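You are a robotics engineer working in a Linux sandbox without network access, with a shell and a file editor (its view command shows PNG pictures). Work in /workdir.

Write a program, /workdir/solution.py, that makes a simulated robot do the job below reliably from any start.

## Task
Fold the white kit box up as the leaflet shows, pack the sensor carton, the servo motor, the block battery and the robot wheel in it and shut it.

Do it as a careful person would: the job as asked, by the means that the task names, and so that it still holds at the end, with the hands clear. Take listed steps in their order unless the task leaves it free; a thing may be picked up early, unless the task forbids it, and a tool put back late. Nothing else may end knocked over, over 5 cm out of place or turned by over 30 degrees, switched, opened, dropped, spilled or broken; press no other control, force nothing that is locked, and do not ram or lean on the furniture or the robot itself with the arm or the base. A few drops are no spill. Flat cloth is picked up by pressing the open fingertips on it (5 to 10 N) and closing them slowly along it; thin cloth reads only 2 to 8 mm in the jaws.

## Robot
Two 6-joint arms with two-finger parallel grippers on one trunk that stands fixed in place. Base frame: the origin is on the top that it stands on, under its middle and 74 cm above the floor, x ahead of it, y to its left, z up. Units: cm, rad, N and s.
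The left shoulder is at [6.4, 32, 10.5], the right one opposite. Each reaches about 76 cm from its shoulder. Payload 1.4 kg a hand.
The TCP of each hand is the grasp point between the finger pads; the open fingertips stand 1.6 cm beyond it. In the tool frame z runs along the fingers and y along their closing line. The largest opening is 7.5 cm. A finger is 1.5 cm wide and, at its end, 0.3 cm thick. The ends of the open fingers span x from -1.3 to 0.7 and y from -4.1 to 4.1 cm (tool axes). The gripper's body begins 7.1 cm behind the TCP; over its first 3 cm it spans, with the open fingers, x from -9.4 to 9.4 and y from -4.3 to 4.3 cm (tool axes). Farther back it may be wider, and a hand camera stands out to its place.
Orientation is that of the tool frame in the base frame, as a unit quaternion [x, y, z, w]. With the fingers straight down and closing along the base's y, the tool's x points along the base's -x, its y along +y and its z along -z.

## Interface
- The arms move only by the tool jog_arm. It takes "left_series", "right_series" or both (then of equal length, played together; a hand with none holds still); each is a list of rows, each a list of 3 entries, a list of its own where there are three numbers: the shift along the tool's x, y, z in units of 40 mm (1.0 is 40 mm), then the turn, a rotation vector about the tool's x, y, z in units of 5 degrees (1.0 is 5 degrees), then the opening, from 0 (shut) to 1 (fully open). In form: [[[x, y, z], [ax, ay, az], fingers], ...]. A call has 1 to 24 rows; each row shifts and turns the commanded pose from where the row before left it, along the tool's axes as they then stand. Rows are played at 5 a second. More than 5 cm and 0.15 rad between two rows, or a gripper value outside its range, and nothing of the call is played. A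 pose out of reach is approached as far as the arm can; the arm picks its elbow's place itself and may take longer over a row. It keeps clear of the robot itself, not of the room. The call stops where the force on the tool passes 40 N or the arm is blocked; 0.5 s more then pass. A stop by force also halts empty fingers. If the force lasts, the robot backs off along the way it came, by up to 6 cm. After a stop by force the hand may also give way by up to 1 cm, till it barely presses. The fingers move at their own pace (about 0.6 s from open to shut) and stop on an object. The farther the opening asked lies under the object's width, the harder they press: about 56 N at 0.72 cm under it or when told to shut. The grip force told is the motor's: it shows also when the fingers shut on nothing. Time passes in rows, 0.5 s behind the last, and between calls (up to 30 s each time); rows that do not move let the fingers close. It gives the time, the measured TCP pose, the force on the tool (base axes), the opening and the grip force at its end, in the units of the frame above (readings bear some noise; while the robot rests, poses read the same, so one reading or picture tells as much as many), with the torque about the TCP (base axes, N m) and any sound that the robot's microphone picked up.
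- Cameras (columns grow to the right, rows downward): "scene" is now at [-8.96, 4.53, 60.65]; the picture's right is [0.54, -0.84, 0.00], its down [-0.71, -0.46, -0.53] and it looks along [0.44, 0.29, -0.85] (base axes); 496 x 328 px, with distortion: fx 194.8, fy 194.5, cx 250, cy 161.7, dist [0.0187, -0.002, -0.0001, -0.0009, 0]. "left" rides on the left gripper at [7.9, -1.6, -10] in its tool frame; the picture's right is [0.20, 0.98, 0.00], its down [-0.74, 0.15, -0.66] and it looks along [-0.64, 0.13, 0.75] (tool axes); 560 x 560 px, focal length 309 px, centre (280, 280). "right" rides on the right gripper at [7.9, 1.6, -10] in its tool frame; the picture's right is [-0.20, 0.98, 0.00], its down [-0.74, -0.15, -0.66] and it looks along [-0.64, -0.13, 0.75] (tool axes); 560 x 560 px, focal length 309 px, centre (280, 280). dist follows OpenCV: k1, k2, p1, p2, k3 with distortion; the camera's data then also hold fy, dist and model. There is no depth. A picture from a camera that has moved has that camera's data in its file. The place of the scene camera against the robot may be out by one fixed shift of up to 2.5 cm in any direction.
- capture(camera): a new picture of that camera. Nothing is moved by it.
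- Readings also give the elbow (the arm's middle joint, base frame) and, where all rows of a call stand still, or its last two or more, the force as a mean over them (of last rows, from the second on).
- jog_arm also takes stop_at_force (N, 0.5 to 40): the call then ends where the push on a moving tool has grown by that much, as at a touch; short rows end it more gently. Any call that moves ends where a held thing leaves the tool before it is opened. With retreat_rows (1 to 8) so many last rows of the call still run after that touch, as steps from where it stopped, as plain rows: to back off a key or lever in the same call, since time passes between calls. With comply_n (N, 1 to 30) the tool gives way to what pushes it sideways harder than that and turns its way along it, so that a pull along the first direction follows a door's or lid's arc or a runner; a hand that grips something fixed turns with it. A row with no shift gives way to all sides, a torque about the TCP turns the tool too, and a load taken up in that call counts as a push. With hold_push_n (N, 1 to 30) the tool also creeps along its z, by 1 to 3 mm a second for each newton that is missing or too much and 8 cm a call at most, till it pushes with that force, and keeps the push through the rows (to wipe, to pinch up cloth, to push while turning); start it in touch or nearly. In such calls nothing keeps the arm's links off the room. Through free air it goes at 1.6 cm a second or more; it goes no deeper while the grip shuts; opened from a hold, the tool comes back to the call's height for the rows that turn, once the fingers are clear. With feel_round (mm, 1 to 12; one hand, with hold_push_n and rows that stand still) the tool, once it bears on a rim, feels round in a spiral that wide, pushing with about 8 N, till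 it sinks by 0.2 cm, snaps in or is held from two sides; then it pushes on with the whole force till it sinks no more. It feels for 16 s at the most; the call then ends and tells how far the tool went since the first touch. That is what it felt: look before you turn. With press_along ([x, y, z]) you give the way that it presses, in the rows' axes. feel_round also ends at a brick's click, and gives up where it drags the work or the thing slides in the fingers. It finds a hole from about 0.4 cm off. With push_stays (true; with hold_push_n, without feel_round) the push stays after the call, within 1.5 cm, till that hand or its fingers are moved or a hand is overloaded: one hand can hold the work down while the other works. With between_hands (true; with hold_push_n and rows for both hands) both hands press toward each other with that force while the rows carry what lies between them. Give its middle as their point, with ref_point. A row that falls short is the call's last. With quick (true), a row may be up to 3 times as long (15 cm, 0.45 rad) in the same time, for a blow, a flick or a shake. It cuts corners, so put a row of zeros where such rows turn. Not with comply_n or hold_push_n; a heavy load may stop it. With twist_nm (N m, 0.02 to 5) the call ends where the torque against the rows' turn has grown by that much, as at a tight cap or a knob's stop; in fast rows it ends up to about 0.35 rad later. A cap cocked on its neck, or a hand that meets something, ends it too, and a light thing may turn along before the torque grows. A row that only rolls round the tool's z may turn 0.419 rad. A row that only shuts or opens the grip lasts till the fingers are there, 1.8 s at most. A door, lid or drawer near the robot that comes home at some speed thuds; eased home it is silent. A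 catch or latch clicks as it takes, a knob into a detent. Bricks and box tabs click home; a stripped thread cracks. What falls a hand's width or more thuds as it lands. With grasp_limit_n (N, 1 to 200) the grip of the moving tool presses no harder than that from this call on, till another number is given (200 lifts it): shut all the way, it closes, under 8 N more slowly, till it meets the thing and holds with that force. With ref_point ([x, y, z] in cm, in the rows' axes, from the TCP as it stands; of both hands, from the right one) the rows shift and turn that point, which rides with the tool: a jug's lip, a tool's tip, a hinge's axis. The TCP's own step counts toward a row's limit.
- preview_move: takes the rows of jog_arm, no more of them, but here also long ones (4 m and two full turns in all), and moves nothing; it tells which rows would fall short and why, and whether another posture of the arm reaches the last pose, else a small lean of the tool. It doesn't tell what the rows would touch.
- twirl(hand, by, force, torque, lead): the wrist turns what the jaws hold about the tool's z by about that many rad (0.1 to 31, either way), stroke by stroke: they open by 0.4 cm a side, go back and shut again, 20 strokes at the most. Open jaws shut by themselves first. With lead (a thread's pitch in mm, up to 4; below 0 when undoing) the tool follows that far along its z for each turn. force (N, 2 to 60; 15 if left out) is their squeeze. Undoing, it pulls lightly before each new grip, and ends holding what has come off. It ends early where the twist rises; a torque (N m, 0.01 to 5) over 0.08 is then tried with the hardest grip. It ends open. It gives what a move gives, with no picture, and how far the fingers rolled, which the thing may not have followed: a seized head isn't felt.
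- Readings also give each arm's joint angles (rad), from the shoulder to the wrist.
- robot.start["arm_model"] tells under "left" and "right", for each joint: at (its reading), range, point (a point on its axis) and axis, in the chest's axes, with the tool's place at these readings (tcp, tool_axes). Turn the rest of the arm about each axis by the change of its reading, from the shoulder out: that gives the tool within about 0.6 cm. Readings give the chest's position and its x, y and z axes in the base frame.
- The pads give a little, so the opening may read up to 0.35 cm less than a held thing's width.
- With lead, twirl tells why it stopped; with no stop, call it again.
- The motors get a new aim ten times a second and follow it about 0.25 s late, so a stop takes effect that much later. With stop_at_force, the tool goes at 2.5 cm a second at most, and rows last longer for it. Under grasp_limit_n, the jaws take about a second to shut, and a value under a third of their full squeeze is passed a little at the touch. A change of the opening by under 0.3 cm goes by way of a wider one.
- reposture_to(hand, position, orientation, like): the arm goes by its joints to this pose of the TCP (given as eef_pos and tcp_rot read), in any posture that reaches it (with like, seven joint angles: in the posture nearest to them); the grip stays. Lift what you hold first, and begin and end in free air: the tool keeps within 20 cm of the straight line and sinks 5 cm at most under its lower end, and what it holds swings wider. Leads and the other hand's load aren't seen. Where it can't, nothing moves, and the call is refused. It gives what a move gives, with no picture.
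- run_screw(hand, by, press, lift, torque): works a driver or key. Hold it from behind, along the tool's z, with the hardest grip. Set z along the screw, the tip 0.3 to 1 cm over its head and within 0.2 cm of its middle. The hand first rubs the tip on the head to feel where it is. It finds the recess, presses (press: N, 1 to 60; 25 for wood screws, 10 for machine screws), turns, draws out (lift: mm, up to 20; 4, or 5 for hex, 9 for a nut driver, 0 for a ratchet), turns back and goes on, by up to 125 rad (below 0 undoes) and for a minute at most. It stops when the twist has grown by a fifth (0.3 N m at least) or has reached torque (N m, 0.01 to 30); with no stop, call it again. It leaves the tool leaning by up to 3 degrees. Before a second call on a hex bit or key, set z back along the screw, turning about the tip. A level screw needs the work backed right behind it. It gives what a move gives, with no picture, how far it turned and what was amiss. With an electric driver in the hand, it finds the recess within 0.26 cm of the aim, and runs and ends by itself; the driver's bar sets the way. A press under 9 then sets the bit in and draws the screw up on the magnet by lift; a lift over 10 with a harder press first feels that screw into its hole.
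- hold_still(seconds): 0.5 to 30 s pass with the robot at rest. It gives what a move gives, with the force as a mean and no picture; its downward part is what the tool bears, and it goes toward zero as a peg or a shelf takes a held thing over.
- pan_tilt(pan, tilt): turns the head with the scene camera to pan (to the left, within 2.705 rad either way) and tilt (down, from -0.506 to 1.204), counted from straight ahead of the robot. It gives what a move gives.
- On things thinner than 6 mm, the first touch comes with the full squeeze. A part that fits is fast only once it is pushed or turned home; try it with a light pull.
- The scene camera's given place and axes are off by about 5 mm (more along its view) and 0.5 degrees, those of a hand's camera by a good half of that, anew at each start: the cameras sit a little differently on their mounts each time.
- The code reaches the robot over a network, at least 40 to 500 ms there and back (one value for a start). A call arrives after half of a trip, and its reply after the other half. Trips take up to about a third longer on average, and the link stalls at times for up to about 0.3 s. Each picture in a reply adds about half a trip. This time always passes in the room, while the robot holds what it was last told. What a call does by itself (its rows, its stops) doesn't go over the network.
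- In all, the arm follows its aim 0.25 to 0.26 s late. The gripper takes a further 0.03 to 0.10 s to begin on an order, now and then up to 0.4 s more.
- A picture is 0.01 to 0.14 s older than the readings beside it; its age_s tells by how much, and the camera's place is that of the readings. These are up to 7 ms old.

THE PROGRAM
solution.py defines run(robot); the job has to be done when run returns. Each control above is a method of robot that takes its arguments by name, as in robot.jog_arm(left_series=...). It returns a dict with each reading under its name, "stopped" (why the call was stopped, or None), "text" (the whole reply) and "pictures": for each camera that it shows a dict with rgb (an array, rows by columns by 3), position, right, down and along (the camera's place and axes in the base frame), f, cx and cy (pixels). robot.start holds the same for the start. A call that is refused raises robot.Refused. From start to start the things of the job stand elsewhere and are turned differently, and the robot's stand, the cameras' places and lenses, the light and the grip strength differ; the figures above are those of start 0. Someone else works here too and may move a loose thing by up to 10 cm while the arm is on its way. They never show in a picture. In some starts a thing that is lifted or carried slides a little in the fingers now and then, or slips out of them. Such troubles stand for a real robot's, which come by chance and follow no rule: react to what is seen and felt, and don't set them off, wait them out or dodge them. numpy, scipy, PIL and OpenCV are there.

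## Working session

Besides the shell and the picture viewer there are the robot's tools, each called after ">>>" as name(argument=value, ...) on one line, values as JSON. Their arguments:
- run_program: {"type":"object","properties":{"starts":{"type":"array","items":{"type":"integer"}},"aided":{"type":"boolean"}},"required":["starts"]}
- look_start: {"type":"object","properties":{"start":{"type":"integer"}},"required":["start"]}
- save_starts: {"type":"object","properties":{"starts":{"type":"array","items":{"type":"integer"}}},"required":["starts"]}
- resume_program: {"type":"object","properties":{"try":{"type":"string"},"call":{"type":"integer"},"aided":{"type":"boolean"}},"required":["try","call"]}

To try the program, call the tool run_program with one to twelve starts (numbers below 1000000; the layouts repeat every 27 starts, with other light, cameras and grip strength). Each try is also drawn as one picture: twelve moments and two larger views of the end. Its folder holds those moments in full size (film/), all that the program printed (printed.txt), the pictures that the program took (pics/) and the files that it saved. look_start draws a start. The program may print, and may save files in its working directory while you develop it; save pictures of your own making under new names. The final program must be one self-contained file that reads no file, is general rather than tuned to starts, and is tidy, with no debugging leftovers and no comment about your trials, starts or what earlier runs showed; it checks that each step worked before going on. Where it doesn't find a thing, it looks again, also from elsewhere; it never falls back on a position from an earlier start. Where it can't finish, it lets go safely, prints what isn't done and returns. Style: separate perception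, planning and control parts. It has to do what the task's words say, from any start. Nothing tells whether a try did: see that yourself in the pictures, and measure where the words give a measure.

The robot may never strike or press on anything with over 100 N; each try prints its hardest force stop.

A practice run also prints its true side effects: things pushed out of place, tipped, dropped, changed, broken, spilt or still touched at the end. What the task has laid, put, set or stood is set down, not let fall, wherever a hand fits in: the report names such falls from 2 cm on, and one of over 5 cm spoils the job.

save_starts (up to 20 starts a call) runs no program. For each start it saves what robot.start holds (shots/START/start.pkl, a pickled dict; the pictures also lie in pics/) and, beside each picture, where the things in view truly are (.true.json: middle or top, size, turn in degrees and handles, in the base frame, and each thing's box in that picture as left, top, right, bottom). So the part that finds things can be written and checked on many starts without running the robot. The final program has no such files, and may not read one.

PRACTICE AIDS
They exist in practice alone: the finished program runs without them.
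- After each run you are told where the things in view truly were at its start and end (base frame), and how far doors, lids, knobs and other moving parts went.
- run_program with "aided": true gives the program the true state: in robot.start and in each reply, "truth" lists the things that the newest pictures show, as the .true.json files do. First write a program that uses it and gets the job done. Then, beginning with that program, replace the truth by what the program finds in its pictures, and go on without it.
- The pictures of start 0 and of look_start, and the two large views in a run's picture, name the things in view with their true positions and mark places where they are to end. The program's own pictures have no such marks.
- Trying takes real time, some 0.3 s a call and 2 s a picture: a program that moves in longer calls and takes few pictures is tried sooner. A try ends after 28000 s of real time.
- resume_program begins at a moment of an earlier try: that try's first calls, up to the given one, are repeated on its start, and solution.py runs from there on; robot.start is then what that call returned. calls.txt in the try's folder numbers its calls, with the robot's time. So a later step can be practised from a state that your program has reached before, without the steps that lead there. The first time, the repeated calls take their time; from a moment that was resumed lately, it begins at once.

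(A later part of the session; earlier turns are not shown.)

```bash
cd /workdir; sed -n 1,330p src/c_shapes.py
```

```text
# ------------------------------------------------------------------------------------------------------
# The hands' paths for each fold, in the box frame. A path is a list of legs, each a list of stops: the
# first leg leads from a hover to just short of the card, the last one away from it.
# ------------------------------------------------------------------------------------------------------

CREASE = 1.7  # N cm that each cm of a crease resists with, once it is bent by ELASTIC degrees
ELASTIC = 14


def hanging(blades, lean=(0, 0, 0)):
    """Tool axes with the fingers down and their blades toward `blades`; the wrist then leans by `lean` degrees."""
    return from_rotvec(np.radians(skew(Z) @ lean)) @ frame(-Z, skew(Z) @ blades)


def leans(along, across, out):
    """Leans of the wrist along the direction `out` and across it."""
    return [a * out + b * np.cross(Z, out) for a in along for b in across]


def flank(axes, direction, opening, finger):
    """The line along a finger, or along both shut fingers, that leads in this direction.

    Gives its end at the tip, in the tool frame, and its slope toward the tip, in the box frame.
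    """
    points = []
    for z, back, thick in FINGER_SECTIONS[:2]:
        half = np.array([(FINGER_FRONT - back) / 2, thick / (1 + abs(finger)), 0])
        rim = half * (direction @ axes)
        middle = np.array([FINGER_FRONT - half[0], finger * (opening + thick) / 2, z])
        points.append(middle + half * rim / np.hypot(np.linalg.norm(rim), 0.1 * half[0]))
    slope = points[0] - points[1]
    return points[0], axes @ slope / slope[2]


def push_on(name, angles, rim, inward, bite, axes, force=0.0, gap=0.0, opening=0.0, finger=0):
    """A finger on the outside of a panel, `bite` past the place `rim` on its edge (as the blank lies flat)."""
    R, t = placement(name, angles)
    outside = -R[:, 2]
    point, slope = flank(axes, -outside, opening, finger)
    off_face = max(slope @ outside, 0)
    away = unit(outside - slope * off_face / (slope @ slope))
    depth = slope if off_face > 0 else R @ inward + R @ np.cross(inward, Z) * (slope @ R @ np.cross(inward, Z))
    place = R @ [*rim, 0] + t + bite * depth + gap * away
    place[2] = max(place[2], np.clip(0.36 * (R @ [*rim, 0] + t)[2], 0.25, 0.6))
    return Stop(place, axes, opening, point, -force * away)


def tip_on(name, angles, spot, axes, force=0.0, gap=0.0, opening=0.0, finger=0):
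    """A fingertip on the outside of a panel, at this spot (as the blank lies flat)."""
    R, t = placement(name, angles)
    return Stop(R @ [*spot, -gap] + t, axes, opening, flank(axes, R[:, 2], opening, finger)[0], force * R[:, 2])


def pinch_on(name, angles, spot, axes, opening=0.0):
    """The fingertips on both faces of a panel, at this spot (as the blank lies flat)."""
    R, t = placement(name, angles)
    return Stop(R @ [*spot, CARD / 2] + t, axes, opening)


def from_above(stop, height):
    return stop.but(place=stop.place * [1, 1, 0] + max(height, stop.place[2] + 1.5) * Z, force=np.zeros(3))


CORNERS = ('corner', 1), ('corner', -1)
HOLD_SPOTS = {'bottom': ((-4, 0, 2, 4), (-5, 0, 5)), 'front wall': ((9,), (-4, 0, 4)), 'back wall': ((-9,), (-4, 0, 4)),
              'lid': ((-13.5, -17.5, -21), (-4.5, 0, 4.5))}


@functools.cache
def hold_options(name):
    """Where a hand can press the box down by this panel: places, tool axes, points of the tool, and costs.

    The fingertips press on a flat panel or on a corner of the latched front, the sloping backs of the fingers on the loose wall top.
    """
    if name in CORNERS:
        spots, point = [(HALF_LENGTH - 0.3, name[1] * v, WALL + CARD) for v in (5.8, 6.8)], fingertip(0, 0)
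        axes = [hanging(level(yaw), lean) for lean in [a * X + b * name[1] * Y for a in (0, 12, 24) for b in (8, 16, 25, 35, 43)] for yaw in range(0, 360, 30)]
        costs = [0.4 * abs(a[0, 1]) + abs(a[0, 2]) for a in axes]
    elif name == 'wall top':
        spots, point = [(HALF_LENGTH - 0.55, v, WALL + 0.5) for v in (-6.2, -5, -3.5, 3.5, 5, 6.2)], np.array([-1.2, 0, 0.95])
        ways = [(level(yaw + half), sway) for half in (0, 180) for yaw in (-60, -45, -25, 0, 25, 45, 60) for sway in (-25, 0, 25)]
        axes = [turn(way, np.radians(sway)) @ hanging(way, (45 if way[0] < 0 else 39) * way) for way, sway in ways]
        costs = [abs(sway) / 60 + 1 - abs(way[0]) for way, sway in ways]
    else:
        spots, point = list(itertools.product(*HOLD_SPOTS[name], [CARD])), fingertip(0, 0)
        tilts = [0 * X] + [size * level(way) for size in (15, 30, 42) for way in range(0, 360, 30)]
        axes = [hanging(level(yaw), lean) for lean in tilts for yaw in range(0, 360, 45)]
        costs = [0.8 * (1 + a[2, 2]) for a in axes]
    return np.repeat(spots, len(axes), 0), np.tile(axes, (len(spots), 1, 1)), np.tile(point, (len(spots) * len(axes), 1)), np.tile(costs, len(spots))


def hovers(places):
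    """The shifts from places where the box is held down to the stops before them, the farthest first."""
    outward = np.sign(places[..., 1:2]) * Y
    if places[..., 2].max() < 1:
        return [0 * outward + 5.7 * Z, 0 * outward + 0.7 * Z]
    return [4 * outward + 3.2 * Z, 0 * outward + 3.2 * Z, 0 * outward + Z]


def way_into(hold):
    """The stops from a hover to a hold."""
    light = hold.but(force=np.zeros(3))
    return [light.shifted(by) for by in hovers(hold.place)] + [light, hold]


class Task:
    """One piece of work on the box: the options for the working hand, each with a cost, and the path of each.

    `outcome` has the angles that hinges are expected to be left at, with their spreads.
    """

    hold_on, hold_force, options, backed, least_worth, touching, hands = (), -20 * Z, (), (), -0.6, BLADE_BALLS, HANDS
    hold_clears, slack, dwell, sequel, partner, retry_cost, crosswise = tuple(PANELS), 0.0, 0, None, (), 0.1, False

    def __init__(self, angles, name):
        self.name, self.outcome, self.sequels = name, {}, {}
        self.hinges = next((group for group in HINGE_GROUPS if name in group), ())
        self.angles = self.still = dict(angles)
        self.states, self.near, self.facing = [self.angles], np.zeros(3), np.zeros(3)

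    def legs(self, *option):
        raise NotImplementedError

    def follow_up(self, kind, *arguments):
        """The task of this kind that goes on from here without a break."""
        if arguments not in self.sequels:
            self.sequels[arguments] = kind(self.angles, *arguments)
        return self.sequels[arguments]

    @property
    def after(self):
        return {**self.angles, **{name: angle for name, (angle, _) in self.outcome.items()}}

    def sweep(self):
        """The corners of the card that it raises."""
        moved = [list(PANELS)[i] for hinge in self.hinges for i in CARRIED[hinge]]
        corners = np.vstack([np.zeros(3)] + [panel.outline @ R[:, :2].T + t for panel, R, t, *_ in raised_panels(self.states + [self.after], moved)])
        return corners[corners[:, 2] > 2]

    def paths(self):
        return [(cost, option, [stop for leg in self.legs(*option) for stop in leg[:-1:3] + leg[-1:]]) for cost, option in self.options]


# Panels with a free edge: a place on the crease, the way out from it, and how far the edge lies.
LEAVES = {'inner wall': ((11.7, 0), X, 4.7), 'flap': ((-23.63, 0), -X, 3.85)}
LEAVES.update({('side', s): ((0, 8.15 * s), s * Y, 4.69) for s in (1, -1)})
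LEAVES.update({('wing', s): ((-18.9, 7.72 * s), s * Y, 3.82) for s in (1, -1)})


def free_to_bend(angles, name):
    """Whether no later fold stands in the way of bending a panel far over."""
    return all(angles[ear, name[1]] < 40 for ear in ('front ear', 'back ear')) if name in WALLS else angles['back wall'] + angles['lid'] < 9


class EdgeLift(Task):
    """One finger pins the card short of a crease while the other lifts the edge beyond it by friction.

    The squeeze that lifts is bounded by the friction of the pinning finger, which therefore presses hard.
    """

    FIRST_PRESS, PUSH, SPAN = 18, 5, 6.9
    EFFORTS = (25, 20, 0.012), (27, 22, 0.03), (26, 17, 0.012), (28, 25, 0.03)  # press, squeeze and dip of the outer finger, try after try
    press, squeeze, dip = EFFORTS[0]
    touching, least_worth, retry_cost = 0, 0, 0.3

    @staticmethod
    def due(angles, name, tries):
        if name == 'inner wall':
            return sum(angles[hinge] for hinge in FRONT_PARTS) < 11 and max(angles[ear] for ear in FRONT_EARS) < 40
        return angles[name] < 11 and free_to_bend(angles, name)

    def __init__(self, angles, name):
        super().__init__(angles, name)
        crease, self.out, self.length = LEAVES[name]
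        self.hinges = ('wall top', name) if name == 'inner wall' else (name,)
        self.start, self.end = max(sum(angles[hinge] for hinge in self.hinges), 0), 43 if name in WALLS else 53
        self.outcome = {hinge: (0.4 * self.end / len(self.hinges), 9) for hinge in self.hinges}
        self.inset = self.SPAN - self.length
        self.anchor = self.near = np.array([*crease, CARD]) - self.inset * self.out
        self.backed, self.still = [self.anchor + self.SPAN * self.out], {**angles, **{hinge: 0 for hinge in self.hinges}}
        free = 3.5 if name in WALLS or name == 'flap' else 1.6
        self.options = [(abs(sway) / 12 + abs(along) / 30, (finger, sway, along))
                        for finger in (1, -1) for sway in (0, -5, 5, -10, 10) for along in (0, -free, free)]

    def edge(self, angle):
        a = np.radians(angle)
        return np.array([self.inset + self.length * np.cos(a), self.length * np.sin(a)]) + CARD / 2 * np.array([np.sin(a), -1 - np.cos(a)])

    def legs(self, finger, sway, along):
        def stop(tilt, opening, press=0.0, share=0.0, shut=False):
            axes = turn(self.out, np.radians(sway)) @ frame(self.out * np.sin(tilt) - Z * np.cos(tilt), self.out * finger)
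            between_tips = finger * opening * share * Y
            return Stop(self.anchor + along * np.cross(Z, self.out) + axes @ between_tips, axes, spans[-1] - 1.2 if shut else min(opening, FULL_OPENING),
                        fingertip(-finger, opening) + between_tips, -press * Z - self.PUSH * shut * self.out)

        flat = np.arctan2(-CARD, self.edge(self.start)[0])
        bite = self.edge(self.start) @ [-np.sin(flat), np.cos(flat)]
        edges = [self.edge(angle) for angle in np.arange(self.start, self.end + 1, 3)]
        tilts = [np.arctan2(e[1], e[0]) - np.arcsin(bite / np.linalg.norm(e)) for e in edges]
        spans = [e @ [np.cos(tilt), np.sin(tilt)] for e, tilt in zip(edges, tilts)]
        ready, seated, free = stop(flat, FULL_OPENING), flat - self.dip, stop(tilts[-1], FULL_OPENING)
        pinned = stop(seated, FULL_OPENING, self.FIRST_PRESS, 0.15)
        gripping = [stop(seated, spans[0], press, 0.15, True) for press in np.linspace(self.FIRST_PRESS, self.press, 3)]
        braced = [pinned.but(force=pinned.force - push * self.out) for push in np.arange(1, self.PUSH + 0.1, 0.8)]
        return [[ready.shifted(6 * Z), ready.shifted(0.6 * Z)], through([ready.shifted(0.6 * Z), ready, pinned]) + braced, gripping[:1], gripping[1:],
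                [stop(tilt, span, self.press, 0, True) for tilt, span in zip(tilts[1:], spans[1:])],
                [stop(tilts[-1], spans[-1] + more, press) for more, press in ((0.3, 20), (0.7, 15), (1.1, 9), (1.1, 4))] +
                [free.shifted(0.3 * Z), free.shifted(4 * Z)]]


class Overbend(Task):
    """Takes a panel that is off the table far past upright, so that it springs back to about upright.

    The flap is only brought upright: it has to keep its spring.
    """

    @staticmethod
    def due(angles, name, tries):
        least = 70 if name in WALLS else (34 if name == 'flap' else 90) - 2 * max(tries - 2, 0)
        return angles[name] < least and free_to_bend(angles, name)

    def __init__(self, angles, name):
        super().__init__(angles, name)
        self.end, self.rest, self.dwell = (139, 83, 22) if name in WALLS else (86, 44, 0) if name == 'flap' else (172, 102, 12)
        self.hold_on = ('bottom' if name in WALLS else 'lid',)
        self.outcome = {name: (self.rest, 12), **{ear: (angles[ear], 5) for ear in FRONT_EARS + BACK_EARS if PANELS[ear].parent == name}}
        crease, self.out, self.length = LEAVES[name]
        self.width = np.ptp(PANELS[name].outline @ np.cross(self.out, Z)[:2])
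        self.near, self.rim = np.array([*crease, 0]), crease + self.length * self.out[:2]
        self.states = [{**angles, name: angle} for angle in np.linspace(angles[name], self.end, 5)]
        scoop = np.interp(angles[name], (12, 45), (28, 15))
        self.options = [(abs(out - scoop) / 40 + abs(across) / 80 + (blades % 180 > 0) / 10, (blades, out, across))
                        for blades in range(0, 181, 45) for out in (8, 18, 28) for across in (-30, -15, 0, 15, 30)]

    def legs(self, blades, out, across):
        def at(angle, **how):
            beside, lean = np.cross(self.out, Z), np.interp(angle, (50, 130), (out, min(out, 15)))
            axes = hanging(turn(Z, np.radians(blades)) @ beside, lean * self.out + across * beside)
            return push_on(self.name, {**self.angles, self.name: angle}, self.rim, -self.out, 1.25, axes, **how)

        start, torque = self.angles[self.name], CREASE * self.width
        levers = (15, 70, 100), (0.6 * self.length, self.length, self.length - 0.9)
        arc = [at(a, force=torque * min(1, 0.25 + (a - start) / max(start, ELASTIC + 0.6 * start)) / np.interp(a, *levers))
               for a in np.linspace(start, self.end, int((self.end - start) / 8) + 2)]
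        back = [at(a, force=torque * share / self.length) for a, share in np.linspace((self.end, 0.7), (min(self.rest + 2, 85), 0), 6)[1:]]
        touch, clear = at(start), at(min(self.rest - 3, 70), gap=0.8).shifted(2 * (self.rest < 60) * self.out)
        ready = touch.shifted(2.2 * self.out)
        return [[from_above(ready.shifted(self.out), 7), ready], between(ready, touch, 0.8), arc, back + [clear, from_above(clear, 7)]]


class EarFold(Task):
    """A fingertip sweeps an ear round. It pushes low and leans off the card, so that the side hardly tilts."""

    hold_force, end = -14 * Z, 162

    @staticmethod
    def due(angles, name, tries):
        return angles[name] < (60 if tries else 68) and angles['front wall' if name in FRONT_EARS else 'back wall'] < 25

    def __init__(self, angles, name):
        super().__init__(angles, name)
        self.mirror, side = np.array([1 if name in FRONT_EARS else -1, name[1], 0]), ('side', name[1])
        self.outcome = {name: (84, 12), side: (angles[side], 6)}
        self.states = [{**angles, name: angle} for angle in np.linspace(angles[name], self.end, 6)]
        self.hold_on, self.near = ('bottom', 'back wall' if self.mirror[0] > 0 else 'front wall'), 3 * self.mirror
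        self.facing = self.mirror * X
        self.options = [(np.linalg.norm(lean) / 50 + abs(blades) / 200, (blades, lean))
                        for blades in (0, 15, -15) for lean in leans((-10, 5, 20), (-15, 0, 15), X)]

    def legs(self, blades, lean):
        def at(angle, **how):
            angles, toward, leaning = {**self.angles, self.name: angle}, level(blades) * self.mirror, lean * self.mirror
            outside = -placement(self.name, angles)[0][:, 2]
            overhang = np.degrees(np.arctan(flank(hanging(toward, leaning), -outside, 0, 0)[1] @ outside))
            leaning = leaning + max(0, overhang + np.interp(angle, (50, 90, 140), (6, -6, 2))) * unit(outside * [1, 1, 0])
            return tip_on(self.name, angles, (10.8, 8.85) * self.mirror[:2], hanging(toward, leaning), **how)

        start, rest = self.angles[self.name], max(self.end / 2, self.angles[self.name])
        arc = [at(a, force=a / 60) for a in np.linspace(start, self.end, int((self.end - start) / 9) + 2)]
        ready, clear = at(start, gap=1.3), at(rest - 10, gap=0.6)
        return [[from_above(ready, 7), ready], arc, [at(a) for a in np.linspace(self.end - 10, rest, 7)] + [clear, from_above(clear, 7)]]


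class FrontRoll(Task):
    """Rolls front wall, wall top and inner wall up over the ears, and squeezes them into a double wall.

    Once the front wall stands, one finger pushes the inner wall over and down while the other comes to back the front wall.
    An inner wall that has been bent before is too limp to raise the front wall by; then the backing finger raises that.
    """

    hold_on, hold_force, least_worth, crosswise = ('bottom',), -22 * Z, -0.7, True
    # The leading fingertip's u and z, the share of the lean that is left, the opening, and the push along u and z.
    OVER_AND_DOWN = ((5.6, 7.5, 1, 4.4, -4, -1.5), (4.8, 7.0, 1, 4.2, -3.5, -4), (4.2, 6.3, 1, 3.7, -2.7, -5.5), (3.8, 5.3, 1, 3.5, -2, -7),
                     (3.7, 4.2, 0.9, 3.8, -1.5, -8), (4.0, 3.1, 0.5, 3.2, -0.5, -7), (4.7, 2.2, 0.1, 2.2, 0, -3))

    @staticmethod
    def due(angles, name, tries):
        return angles['front wall'] < 75 or angles['wall top'] + angles['inner wall'] < 150

    def __init__(self, angles, name):
        super().__init__(angles, name)
        self.outcome = {'front wall': (90, 2), 'wall top': (82, 3), 'inner wall': (97, 3), **dict.fromkeys(WALLS + FRONT_EARS, (89, 2))}
        self.still, self.limp = {**angles, **dict.fromkeys(FRONT_PARTS, 0)}, angles['wall top'] + angles['inner wall'] > 50
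        self.states, self.near = [self.raised(wall) for wall in np.linspace(angles['front wall'], 90, 5)], np.array([-4, 0, 0])
        self.options = [(abs(v) / 3 + (across / 35) ** 2 + cost, (blades, v, out, across)) for blades in (1, -1) for v in (-2, 0, 2)
                        for out, cost in (((40, 0), (33, 0.3)) if self.limp else ((28, 0), (20, 0.2))) for across in (-30, -15, 0, 15, 30)]

    def sequel(self, hand, option):
        return self.follow_up(FrontLatch, hand, *option[:2])

    def raised(self, wall):
        give = min((wall - self.angles['front wall']) / 2, 8 * (not self.limp))
        return {**self.angles, 'front wall': wall, **{name: self.angles[name] + give for name in FRONT_PARTS[1:]}}

    def legs(self, blades, v, out, across):
        def axes(share):
            return hanging(blades * Y, share * out * X + across * Y)

        def at(wall, **how):
            if self.limp:
                rim = np.interp(self.angles['wall top'] + self.angles['inner wall'], (65, 100), (11.9, 10.9))
                return push_on('front wall', self.raised(wall), (rim, v), -X, 0.85, axes(1), opening=FULL_OPENING, finger=-finger, **how)
            return push_on('inner wall', self.raised(wall), (16.4, v), -X, np.interp(wall, (10, 50), (1.3, 2)), axes(1),
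                           opening=np.interp(wall, (20, 60), (0, 4.4)), finger=finger, **how)

        finger, start, end = -int(np.sign(axes(1)[0, 1])), self.angles['front wall'], 90 if self.limp else 84
```

```bash
cd /workdir; sed -n 330,650p src/c_shapes.py
```

```text
        finger, start, end = -int(np.sign(axes(1)[0, 1])), self.angles['front wall'], 90 if self.limp else 84
        up = [at(wall, force=np.interp(wall - start, (0, 8, 70), (1.5, 4, 3)) + self.limp * (wall - start) / 10)
              for wall in np.linspace(start, end, int(abs(end - start) / 5) + 2)]
        over = [Stop((u, v, z), axes(share), opening, fingertip(finger, opening), (along, 0, down))
                for u, z, share, opening, along, down in self.OVER_AND_DOWN if self.limp or u < max(up[-1].place[0], 4.75)]
        if self.limp:
            up += [up[-1].but(opening=opening, point=up[-1].point + finger * (FULL_OPENING - opening) / 2 * Y) for opening in np.linspace(7, 3.8, 9)]
            over = [stop.but(force=stop.force - 5 * X) for stop in over[3:]]
        ready = at(start, gap=2.2)
        return [[from_above(ready, 7 + 2 * self.limp), ready], [at(start, gap=1.1)] + up + through(up[-1:] + over, 0.6),
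                [FrontLatch.pinch(blades, v, across)] * 3]


class FrontLatch(Task):
    """One hand keeps the double wall together while the other presses its top down, till the tabs catch."""

    hold_on, hold_force, hold_clears = ('wall top',), -26 * Z, WALLS + BACK_EARS

    def __init__(self, angles, hand, blades, v, across=0):
        super().__init__({**angles, **dict.fromkeys(FRONT_PARTS, 90)}, 'wall top')
        self.still, self.near, self.hands = {}, HALF_LENGTH * X, (hand,)
        self.options = [(abs(lean - across) / 80, (blades, v, lean)) for lean in (-40, -30, -15, 0, 15, 30, 40)]

    @staticmethod
    def pinch(blades, v, across):
        return Stop([HALF_LENGTH - 0.36, v, 2.2], hanging(blades * Y, across * Y), 0.0)

    def legs(self, *option):
        return [[self.pinch(*option)]]


class LidLift(Task):
    """Takes a standing wing between the fingers and lifts the lid by it, so far that it stays off the table.

    Where the hand turns less than the lid does, the wing pivots between the pads.
    """

    hold_on, hold_force = ('bottom',), -22 * Z
    options = [((first - last) / 70, (s, first, last)) for s in (1, -1) for first in (-40, -25, -10, 5) for last in {first, -40, -55} if last <= first]

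    @staticmethod
    def due(angles, name, tries):
        return angles['back wall'] < 11

    def __init__(self, angles, name):
        super().__init__(angles, name)
        self.near, self.outcome = np.array([-3, 0, 0]), {'back wall': (20, 8), 'lid': (1, 5)}
        self.states = [{**angles, 'back wall': wall, 'lid': lid} for wall, lid in np.linspace((angles['back wall'], angles['lid']), (48, 7), 11)]

    def legs(self, s, first, last):
        stops, bend = [], {('wing', s): np.clip(self.angles['wing', s], 90, 105)}
        for angles, lean in zip(self.states, np.radians(np.linspace(first, last, len(self.states)))):
            wing = placement(('wing', s), {**angles, **bend})[0]
            axes = frame(wing @ [-np.sin(lean), -s * np.cos(lean), 0], -s * wing[:, 2])
            lift = placement('lid', angles)[0][:, 2] * min(len(stops), 2.5)
            stops.append(pinch_on(('wing', s), {**angles, **bend}, (-18.5, 9.2 * s), axes).but(force=lift))
        ready, rest = stops[0].but(opening=3.0), stops[4].but(force=np.zeros(3))
        free = rest.but(opening=3.0)
        return [[from_above(ready, 7), ready], stops[:1] * 2, stops, stops[-2:4:-1] + [rest, free, free, free.backed(5)]]


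class LidSwing(Task):
    """A finger behind the lid brings the back wall upright and swings the lid on, till both have turned by `end`.

    It pushes upward as much as it can: a level push would bend the lid's crease before that of the back wall.
    """

    HELD_TILL, BITES = 154, ((20, 85, 105, 154), (2.2, 5, 5, 6.3))
    hold_on, dwell, crosswise = ('bottom',), 6, True
    options = [(abs(v) / 10 + abs(across) / 60 + abs(out - 42) / 50 + (blades % 180 > 0) / 5, (blades, v, out, across))
               for blades in range(0, 181, 45) for v in (-4, 0, 4) for out in (30, 42) for across in (-35, -18, 0, 18, 35)]

    @staticmethod
    def due(angles, name, tries):
        return angles['back wall'] < 33

    def __init__(self, angles, name, end=106):
        super().__init__(angles, name)
        self.outcome = {'back wall': (45, 10), 'lid': (3, 8)}
        self.start, self.end, self.near = angles['back wall'] + angles['lid'], end, np.array([-2, 0, 0])
        self.states = [self.swung(total) for total in np.linspace(self.start, end, 8)]
        self.still = {**angles, 'flap': 100} if self.start < 60 else {**angles, 'back wall': 0, 'lid': 0}

    def swung(self, total):
        wall = min(total - self.angles['lid'] - min((total - self.start) / 2, 8), 90)
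        return {**self.angles, 'back wall': wall, 'lid': total - wall}

    def at(self, total, option, **how):
        blades, v, out, across = option
        axes = hanging(turn(Z, np.radians(blades)) @ Y, -np.interp(total, (70, 110), (out, 30)) * X + across * Y)
        stop = push_on('lid', self.swung(total), (-23.63, v), X, np.interp(total, *self.BITES), axes, **how)
        return stop.shifted((v - stop.place[1]) * Y)

    def arc(self, start, end, option, **how):
        return [self.at(total, option, **how) for total in np.linspace(start, end, int(abs(end - start) / 4) + 2)]

    def approach(self, option):
        ready = self.at(self.start, option, gap=1.3)
        clear = ready.backed(np.interp(self.start, (50, 90), (4, 1)))
        return [from_above(clear, 7), clear, ready]

    def legs(self, *option):
        clear = self.at(45, option, gap=1.5)
        return [self.approach(option), self.arc(self.start, self.end, option, force=2),
                self.arc(self.end, 45, option)[1::2] + [clear, clear.backed(5)]]


class LidShut(LidSwing):
    """Swings the lid on till the hand that holds a corner down has to make way; the push ends plumb, so that the box does not skid then."""

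    hold_force, hold_clears, least_worth = -22 * Z - 4 * X, LID_PARTS, -0.6
    options = [(cost, (blades, 0.75 * v, *leans)) for cost, (blades, v, *leans) in LidSwing.options if blades % 180 == 0]

    @staticmethod
    def due(angles, name, tries):
        return angles['back wall'] + angles['lid'] < 171

    def __init__(self, angles, name):
        super().__init__(angles, name, max(angles['back wall'] + angles['lid'], self.HELD_TILL))
        self.outcome = {'back wall': (87, 3), 'lid': (92, 6), 'flap': (88, 4)}
        self.hold_on = CORNERS if self.start < self.HELD_TILL else ()

    def sequel(self, hand, option):
        return self.follow_up(LidPress, hand, *option[:2])

    def at(self, total, option, **how):
        stop = super().at(total, option, **how)
        return stop.but(force=stop.force * np.interp(total, (90, 120, 154), (1, 1.5, 1)) - np.linalg.norm(stop.force) * np.interp(total, (120, 154), (0, 1)) * Z)

    def legs(self, *option):
        return [self.approach(option), self.arc(self.start, self.end, option, force=2.2)]


class Tucking(Task):
    """What both hands go by while the flap is tucked in. The flap holds the lid shut by its spring, so it is bent no farther than it has to be."""

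    EDGE_HEIGHT, TUCKED, ENTERED = 7.0, 105, 9

    def __init__(self, angles, hand, v):
        super().__init__(angles, 'lid')
        self.hands, self.v, self.flap = (hand,), v, min(angles['flap'], 85)
        self.still = self.lifted(self.flap)

    def ajar(self, tilt, flap):
        return {**self.angles, 'back wall': 88, 'lid': 92 - tilt, 'flap': flap}

    @staticmethod
    def flap_edge(angles):
        R, t = placement('flap', angles)
        return R @ [-27.48, 0, 0] + t

    def lifted(self, flap):
        """The state in which the flap, bent so far, has its edge well above the front wall."""
        tilts = np.arange(0, 41, 5)
        return self.ajar(np.interp(self.EDGE_HEIGHT, [self.flap_edge(self.ajar(tilt, flap))[2] for tilt in tilts], tilts), flap)

    def course(self):
        """The states of the box, each with the push on the flap and that on the lid: as the flap is folded in, and as it goes down."""
        folding = [(self.lifted(flap), np.interp(flap, (self.flap, 88), (0.5, 7))) for flap in np.linspace(self.flap, self.TUCKED, 14)]
        folding = [(angles, push, 4.5 + 0.3 * push) for angles, push in folding + [(folding[-1][0], push) for push in (8, 9)]]
        top = 92 - folding[-1][0]['lid']
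        return folding, [(self.ajar(tilt, self.TUCKED), 8.5, min(8 + 1.5 * (top - tilt), 14)) for tilt in np.linspace(top, self.ENTERED, 12)]


class LidPress(Tucking):
    """The hand straddles the lid's hinge: one finger keeps the lid down, the other keeps the back wall from springing back."""

    SPAN = 6.3

    def __init__(self, angles, hand, blades, v):
        super().__init__(angles, hand, v)
        self.blades, self.options = turn(Z, np.radians(blades)) @ Y, [(abs(across) / 80, (across,)) for across in (-18, 0, 18, 33)]

    def sequel(self, hand, option):
        tuck = self.follow_up(FlapTuck, OTHER[hand], self.v, option)
        _, _, folding, entering, *_ = self.legs(*option)
        tuck.partner = folding[::5] + entering[3::4]
        return tuck

    def legs(self, across):
        def at(angles, push=-1.0, down=0.0, opening=self.SPAN):
            lean = np.radians(np.interp(92 - angles['lid'], (0, 29), (20, 38)))
            axes = turn(Y, -lean) @ hanging(self.blades, -across * self.blades)
            stop = tip_on('lid', angles, (-17.03, self.v), axes, opening=opening, finger=int(np.sign(axes[0, 1])))
            drop = self.SPAN * np.sin(lean) * Z
            return stop.but(place=stop.place - drop, point=stop.point - drop @ axes, force=(1.1 + 1.1 * push) * X - down * Z)

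        entered, shut = self.ajar(self.ENTERED, 90), self.ajar(-0.5, 90)
        free = at(self.ajar(8, 90), opening=FULL_OPENING).shifted(-0.4 * X)
        return [[at(self.still, down=4, opening=FULL_OPENING)], [at(self.still, down=4)] * 2 + [at(self.still, 0, 4.5)],
                *([at(*step) for step in leg] for leg in self.course), [at(entered, 6, 11), at(entered, 3, 8), at(entered, 2, 7)],
                through([at(entered, 2, 7), at(shut, 2, 7)], 0.2),
                through([at(shut, 2, 5), at(shut)], 0.2) + [free, free, free.shifted(3 * Z - 9 * X)]]


class FlapTuck(Tucking):
    """The flat of the shut fingers folds the flap in till they meet the lid's edge, and guides it down behind the front wall."""

    HEIGHT = 5.9
    options = [(abs(across - 15) / 80, (blades, across)) for blades in (1, -1) for across in (-5, 5, 15, 30)]

    def __init__(self, angles, hand, v, _):
        super().__init__(angles, hand, v)

    def legs(self, blades, across):
        def at(angles, push, lift=0.0):
            return Stop((self.flap_edge(angles)[0] + 0.4, self.v, self.HEIGHT), axes, 0.0, force=(-push, 0, lift))

        axes, (folding, entering) = turn(Y, np.radians(3)) @ hanging(blades * Y, -across * blades * Y), self.course
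        ready, tucked = at(self.still, 0).shifted(1.4 * X), folding[-1][0]
        off = at(tucked, 0).shifted(0.6 * X)
        return [[from_above(ready.shifted(X), 9.5), ready], [at(angles, push) for angles, push, _ in folding],
                [at(tucked, push, min(down - 8, 2.5)) for _, push, down in entering],
                [at(tucked, 6), at(tucked, 3), off, off.shifted(2.5 * X + Z), from_above(ready.shifted(X), 9.5)]]


class Slide(Task):
    """Takes a wall between the fingers and slides the box through these poses, given in its own present frame."""

    def __init__(self, angles, poses, walls=(*WALLS, 'front wall')):
        super().__init__(angles, 'box')
        self.poses, self.still = poses, {}
        walls = [name for name in walls if angles[name] > 60]
        self.options = [(abs(lean) / 40 + 1.2 * (name == 'front wall'), (name, blades, lean))
                        for name in walls for blades in (1, -1) for lean in (-30, -15, 0, 15, 30)]

    def legs(self, name, blades, lean):
        along, middle = (Y, (HALF_LENGTH - 0.35) * X) if name == 'front wall' else (X, name[1] * (HALF_WIDTH + 0.1) * Y)
        grip = Stop(middle + 2.4 * Z - blades * along, hanging(blades * along, lean * along), 0.0)
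        lift = -0.1 if name == 'front wall' else 0.2  # a pull on the front wall would draw its tabs
        way = [grip.seen_from(np.array([u, v, lift]), turn(Z, yaw)) for u, v, yaw in self.poses]
        ready, down = grip.but(opening=4.0), way[-1].shifted(-max(lift, 0) * Z)
        free = down.but(opening=3.5)
        return [[from_above(ready, 7), ready], [grip, grip], through([grip] + way, 1.5, 0.08) + [down], [free, free, from_above(free, 7)]]


class Square(Slide):
    """Sets a side upright by shutting the fingers on it."""

    @staticmethod
    def due(angles, name, tries):
        return abs(angles[name] - 90) > (13 + 2 * tries if tries else 5) and angles['front wall'] < 65

    def __init__(self, angles, name):
        super().__init__({**angles, name: 90}, np.zeros((1, 3)), [name])
        self.name, self.outcome = name, {name: (87, 4)}


class Part:
    """A part to pack, as last seen: the middle of its underside and its axes, length first, in the base frame."""

    def __init__(self, name, place, yaw):
        self.name, self.place, self.axes = name, np.array(place, float), turn(Z, yaw)
        self.size, self.slot = (np.array(values) for values in PARTS[name])
        self.round = self.size[0] == self.size[1]

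    def seen_at(self, place, yaw):
        """The same part at a new place, and by how much it has turned; a half turn makes no difference."""
        before = np.arctan2(self.axes[1, 0], self.axes[0, 0])
        turned = 0 if self.round else (yaw - before + np.pi / 2) % np.pi - np.pi / 2
        return Part(self.name, place, before + turned), abs(turned)

    def packed(self, origin, heading):
        """Whether it lies in the box, clear of where the wings and the flap go."""
        rim = self.place + 2.4 * np.array([level(a) for a in range(0, 360, 30)]) if self.round else self.corners()
        u, v, _ = ((rim - origin) @ heading).T
        return -6.6 < u.min() and u.max() < 5.2 and abs(v).max() < 7.3

    def across(self, yaw):
        return self.size[0] if yaw % 180 else self.size[1]

    def narrowest(self, yaw):
        """The least that the fingers may span on it: they can miss the servo's thin flange."""
        return self.across(yaw) - 1.45 * (self.name == 'servo motor' and yaw % 180 > 0)

    def grip(self, yaw, lean):
        """The stop that takes it, in its own frame, with the fingers still open."""
        return Stop(0.45 * Z, hanging(level(yaw), lean * level(yaw)), min(self.across(yaw) + 2.4, FULL_OPENING))

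    def corners(self):
        return self.place + block(self.size) @ self.axes.T


class Pack(Task):
    """Sets a part down at its place in the box, with its length across the box."""

    HEIGHT, touching, least_worth, slack = 7.6, 0, -0.6, 0.6

    def __init__(self, angles, part, hand, grips):
        super().__init__(angles, part.name)
        self.part, self.hands = part, (hand,)
        turns = range(0, 360, 30) if part.round else (90, 270)
        self.options = [(cost + 0.3 * abs(level(yaw + by)[1]), (yaw, lean, by)) for cost, (yaw, lean) in grips for by in turns]

    def legs(self, yaw, lean, by):
        grip = self.part.grip(yaw, lean)
        free = grip.seen_from(np.array([*self.part.slot, CARD]), turn(Z, np.radians(by))).but(opening=self.part.across(yaw) + 0.7)
        down = free.but(opening=self.part.narrowest(yaw) - 1.4)
        return [[from_above(down, self.HEIGHT), down.shifted(1.2 * Z)], through([down.shifted(1.2 * Z), down, down.but(force=-3 * Z)], 0.4),
                [down, free, free, free, from_above(free, self.HEIGHT)]]


# The folds before packing, stage by stage. The panels of one stage may be taken in any order.
STAGES = ((WALLS, (EdgeLift, Overbend)), (('inner wall',), (EdgeLift,)), (FRONT_EARS + BACK_EARS, (EarFold,)), (WALLS, (Square,)),
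          (('front wall',), (FrontRoll,)), (LID_EDGES, (EdgeLift, Overbend)), (('back wall',), (LidLift, LidSwing)))


LAST_STAGE = ('lid',), (LidShut,)


def agenda(angles, stages, first, tries):
    """The tasks that are left of these stages, beginning with the panel `first`."""
    for names, kinds in stages:
        for name, kind in itertools.product(sorted(names, key=lambda name: name != first), kinds):
            if kind.due(angles, name, tries[kinds, name]):
                task = kind(angles, name)
                angles = task.after
                yield task
```

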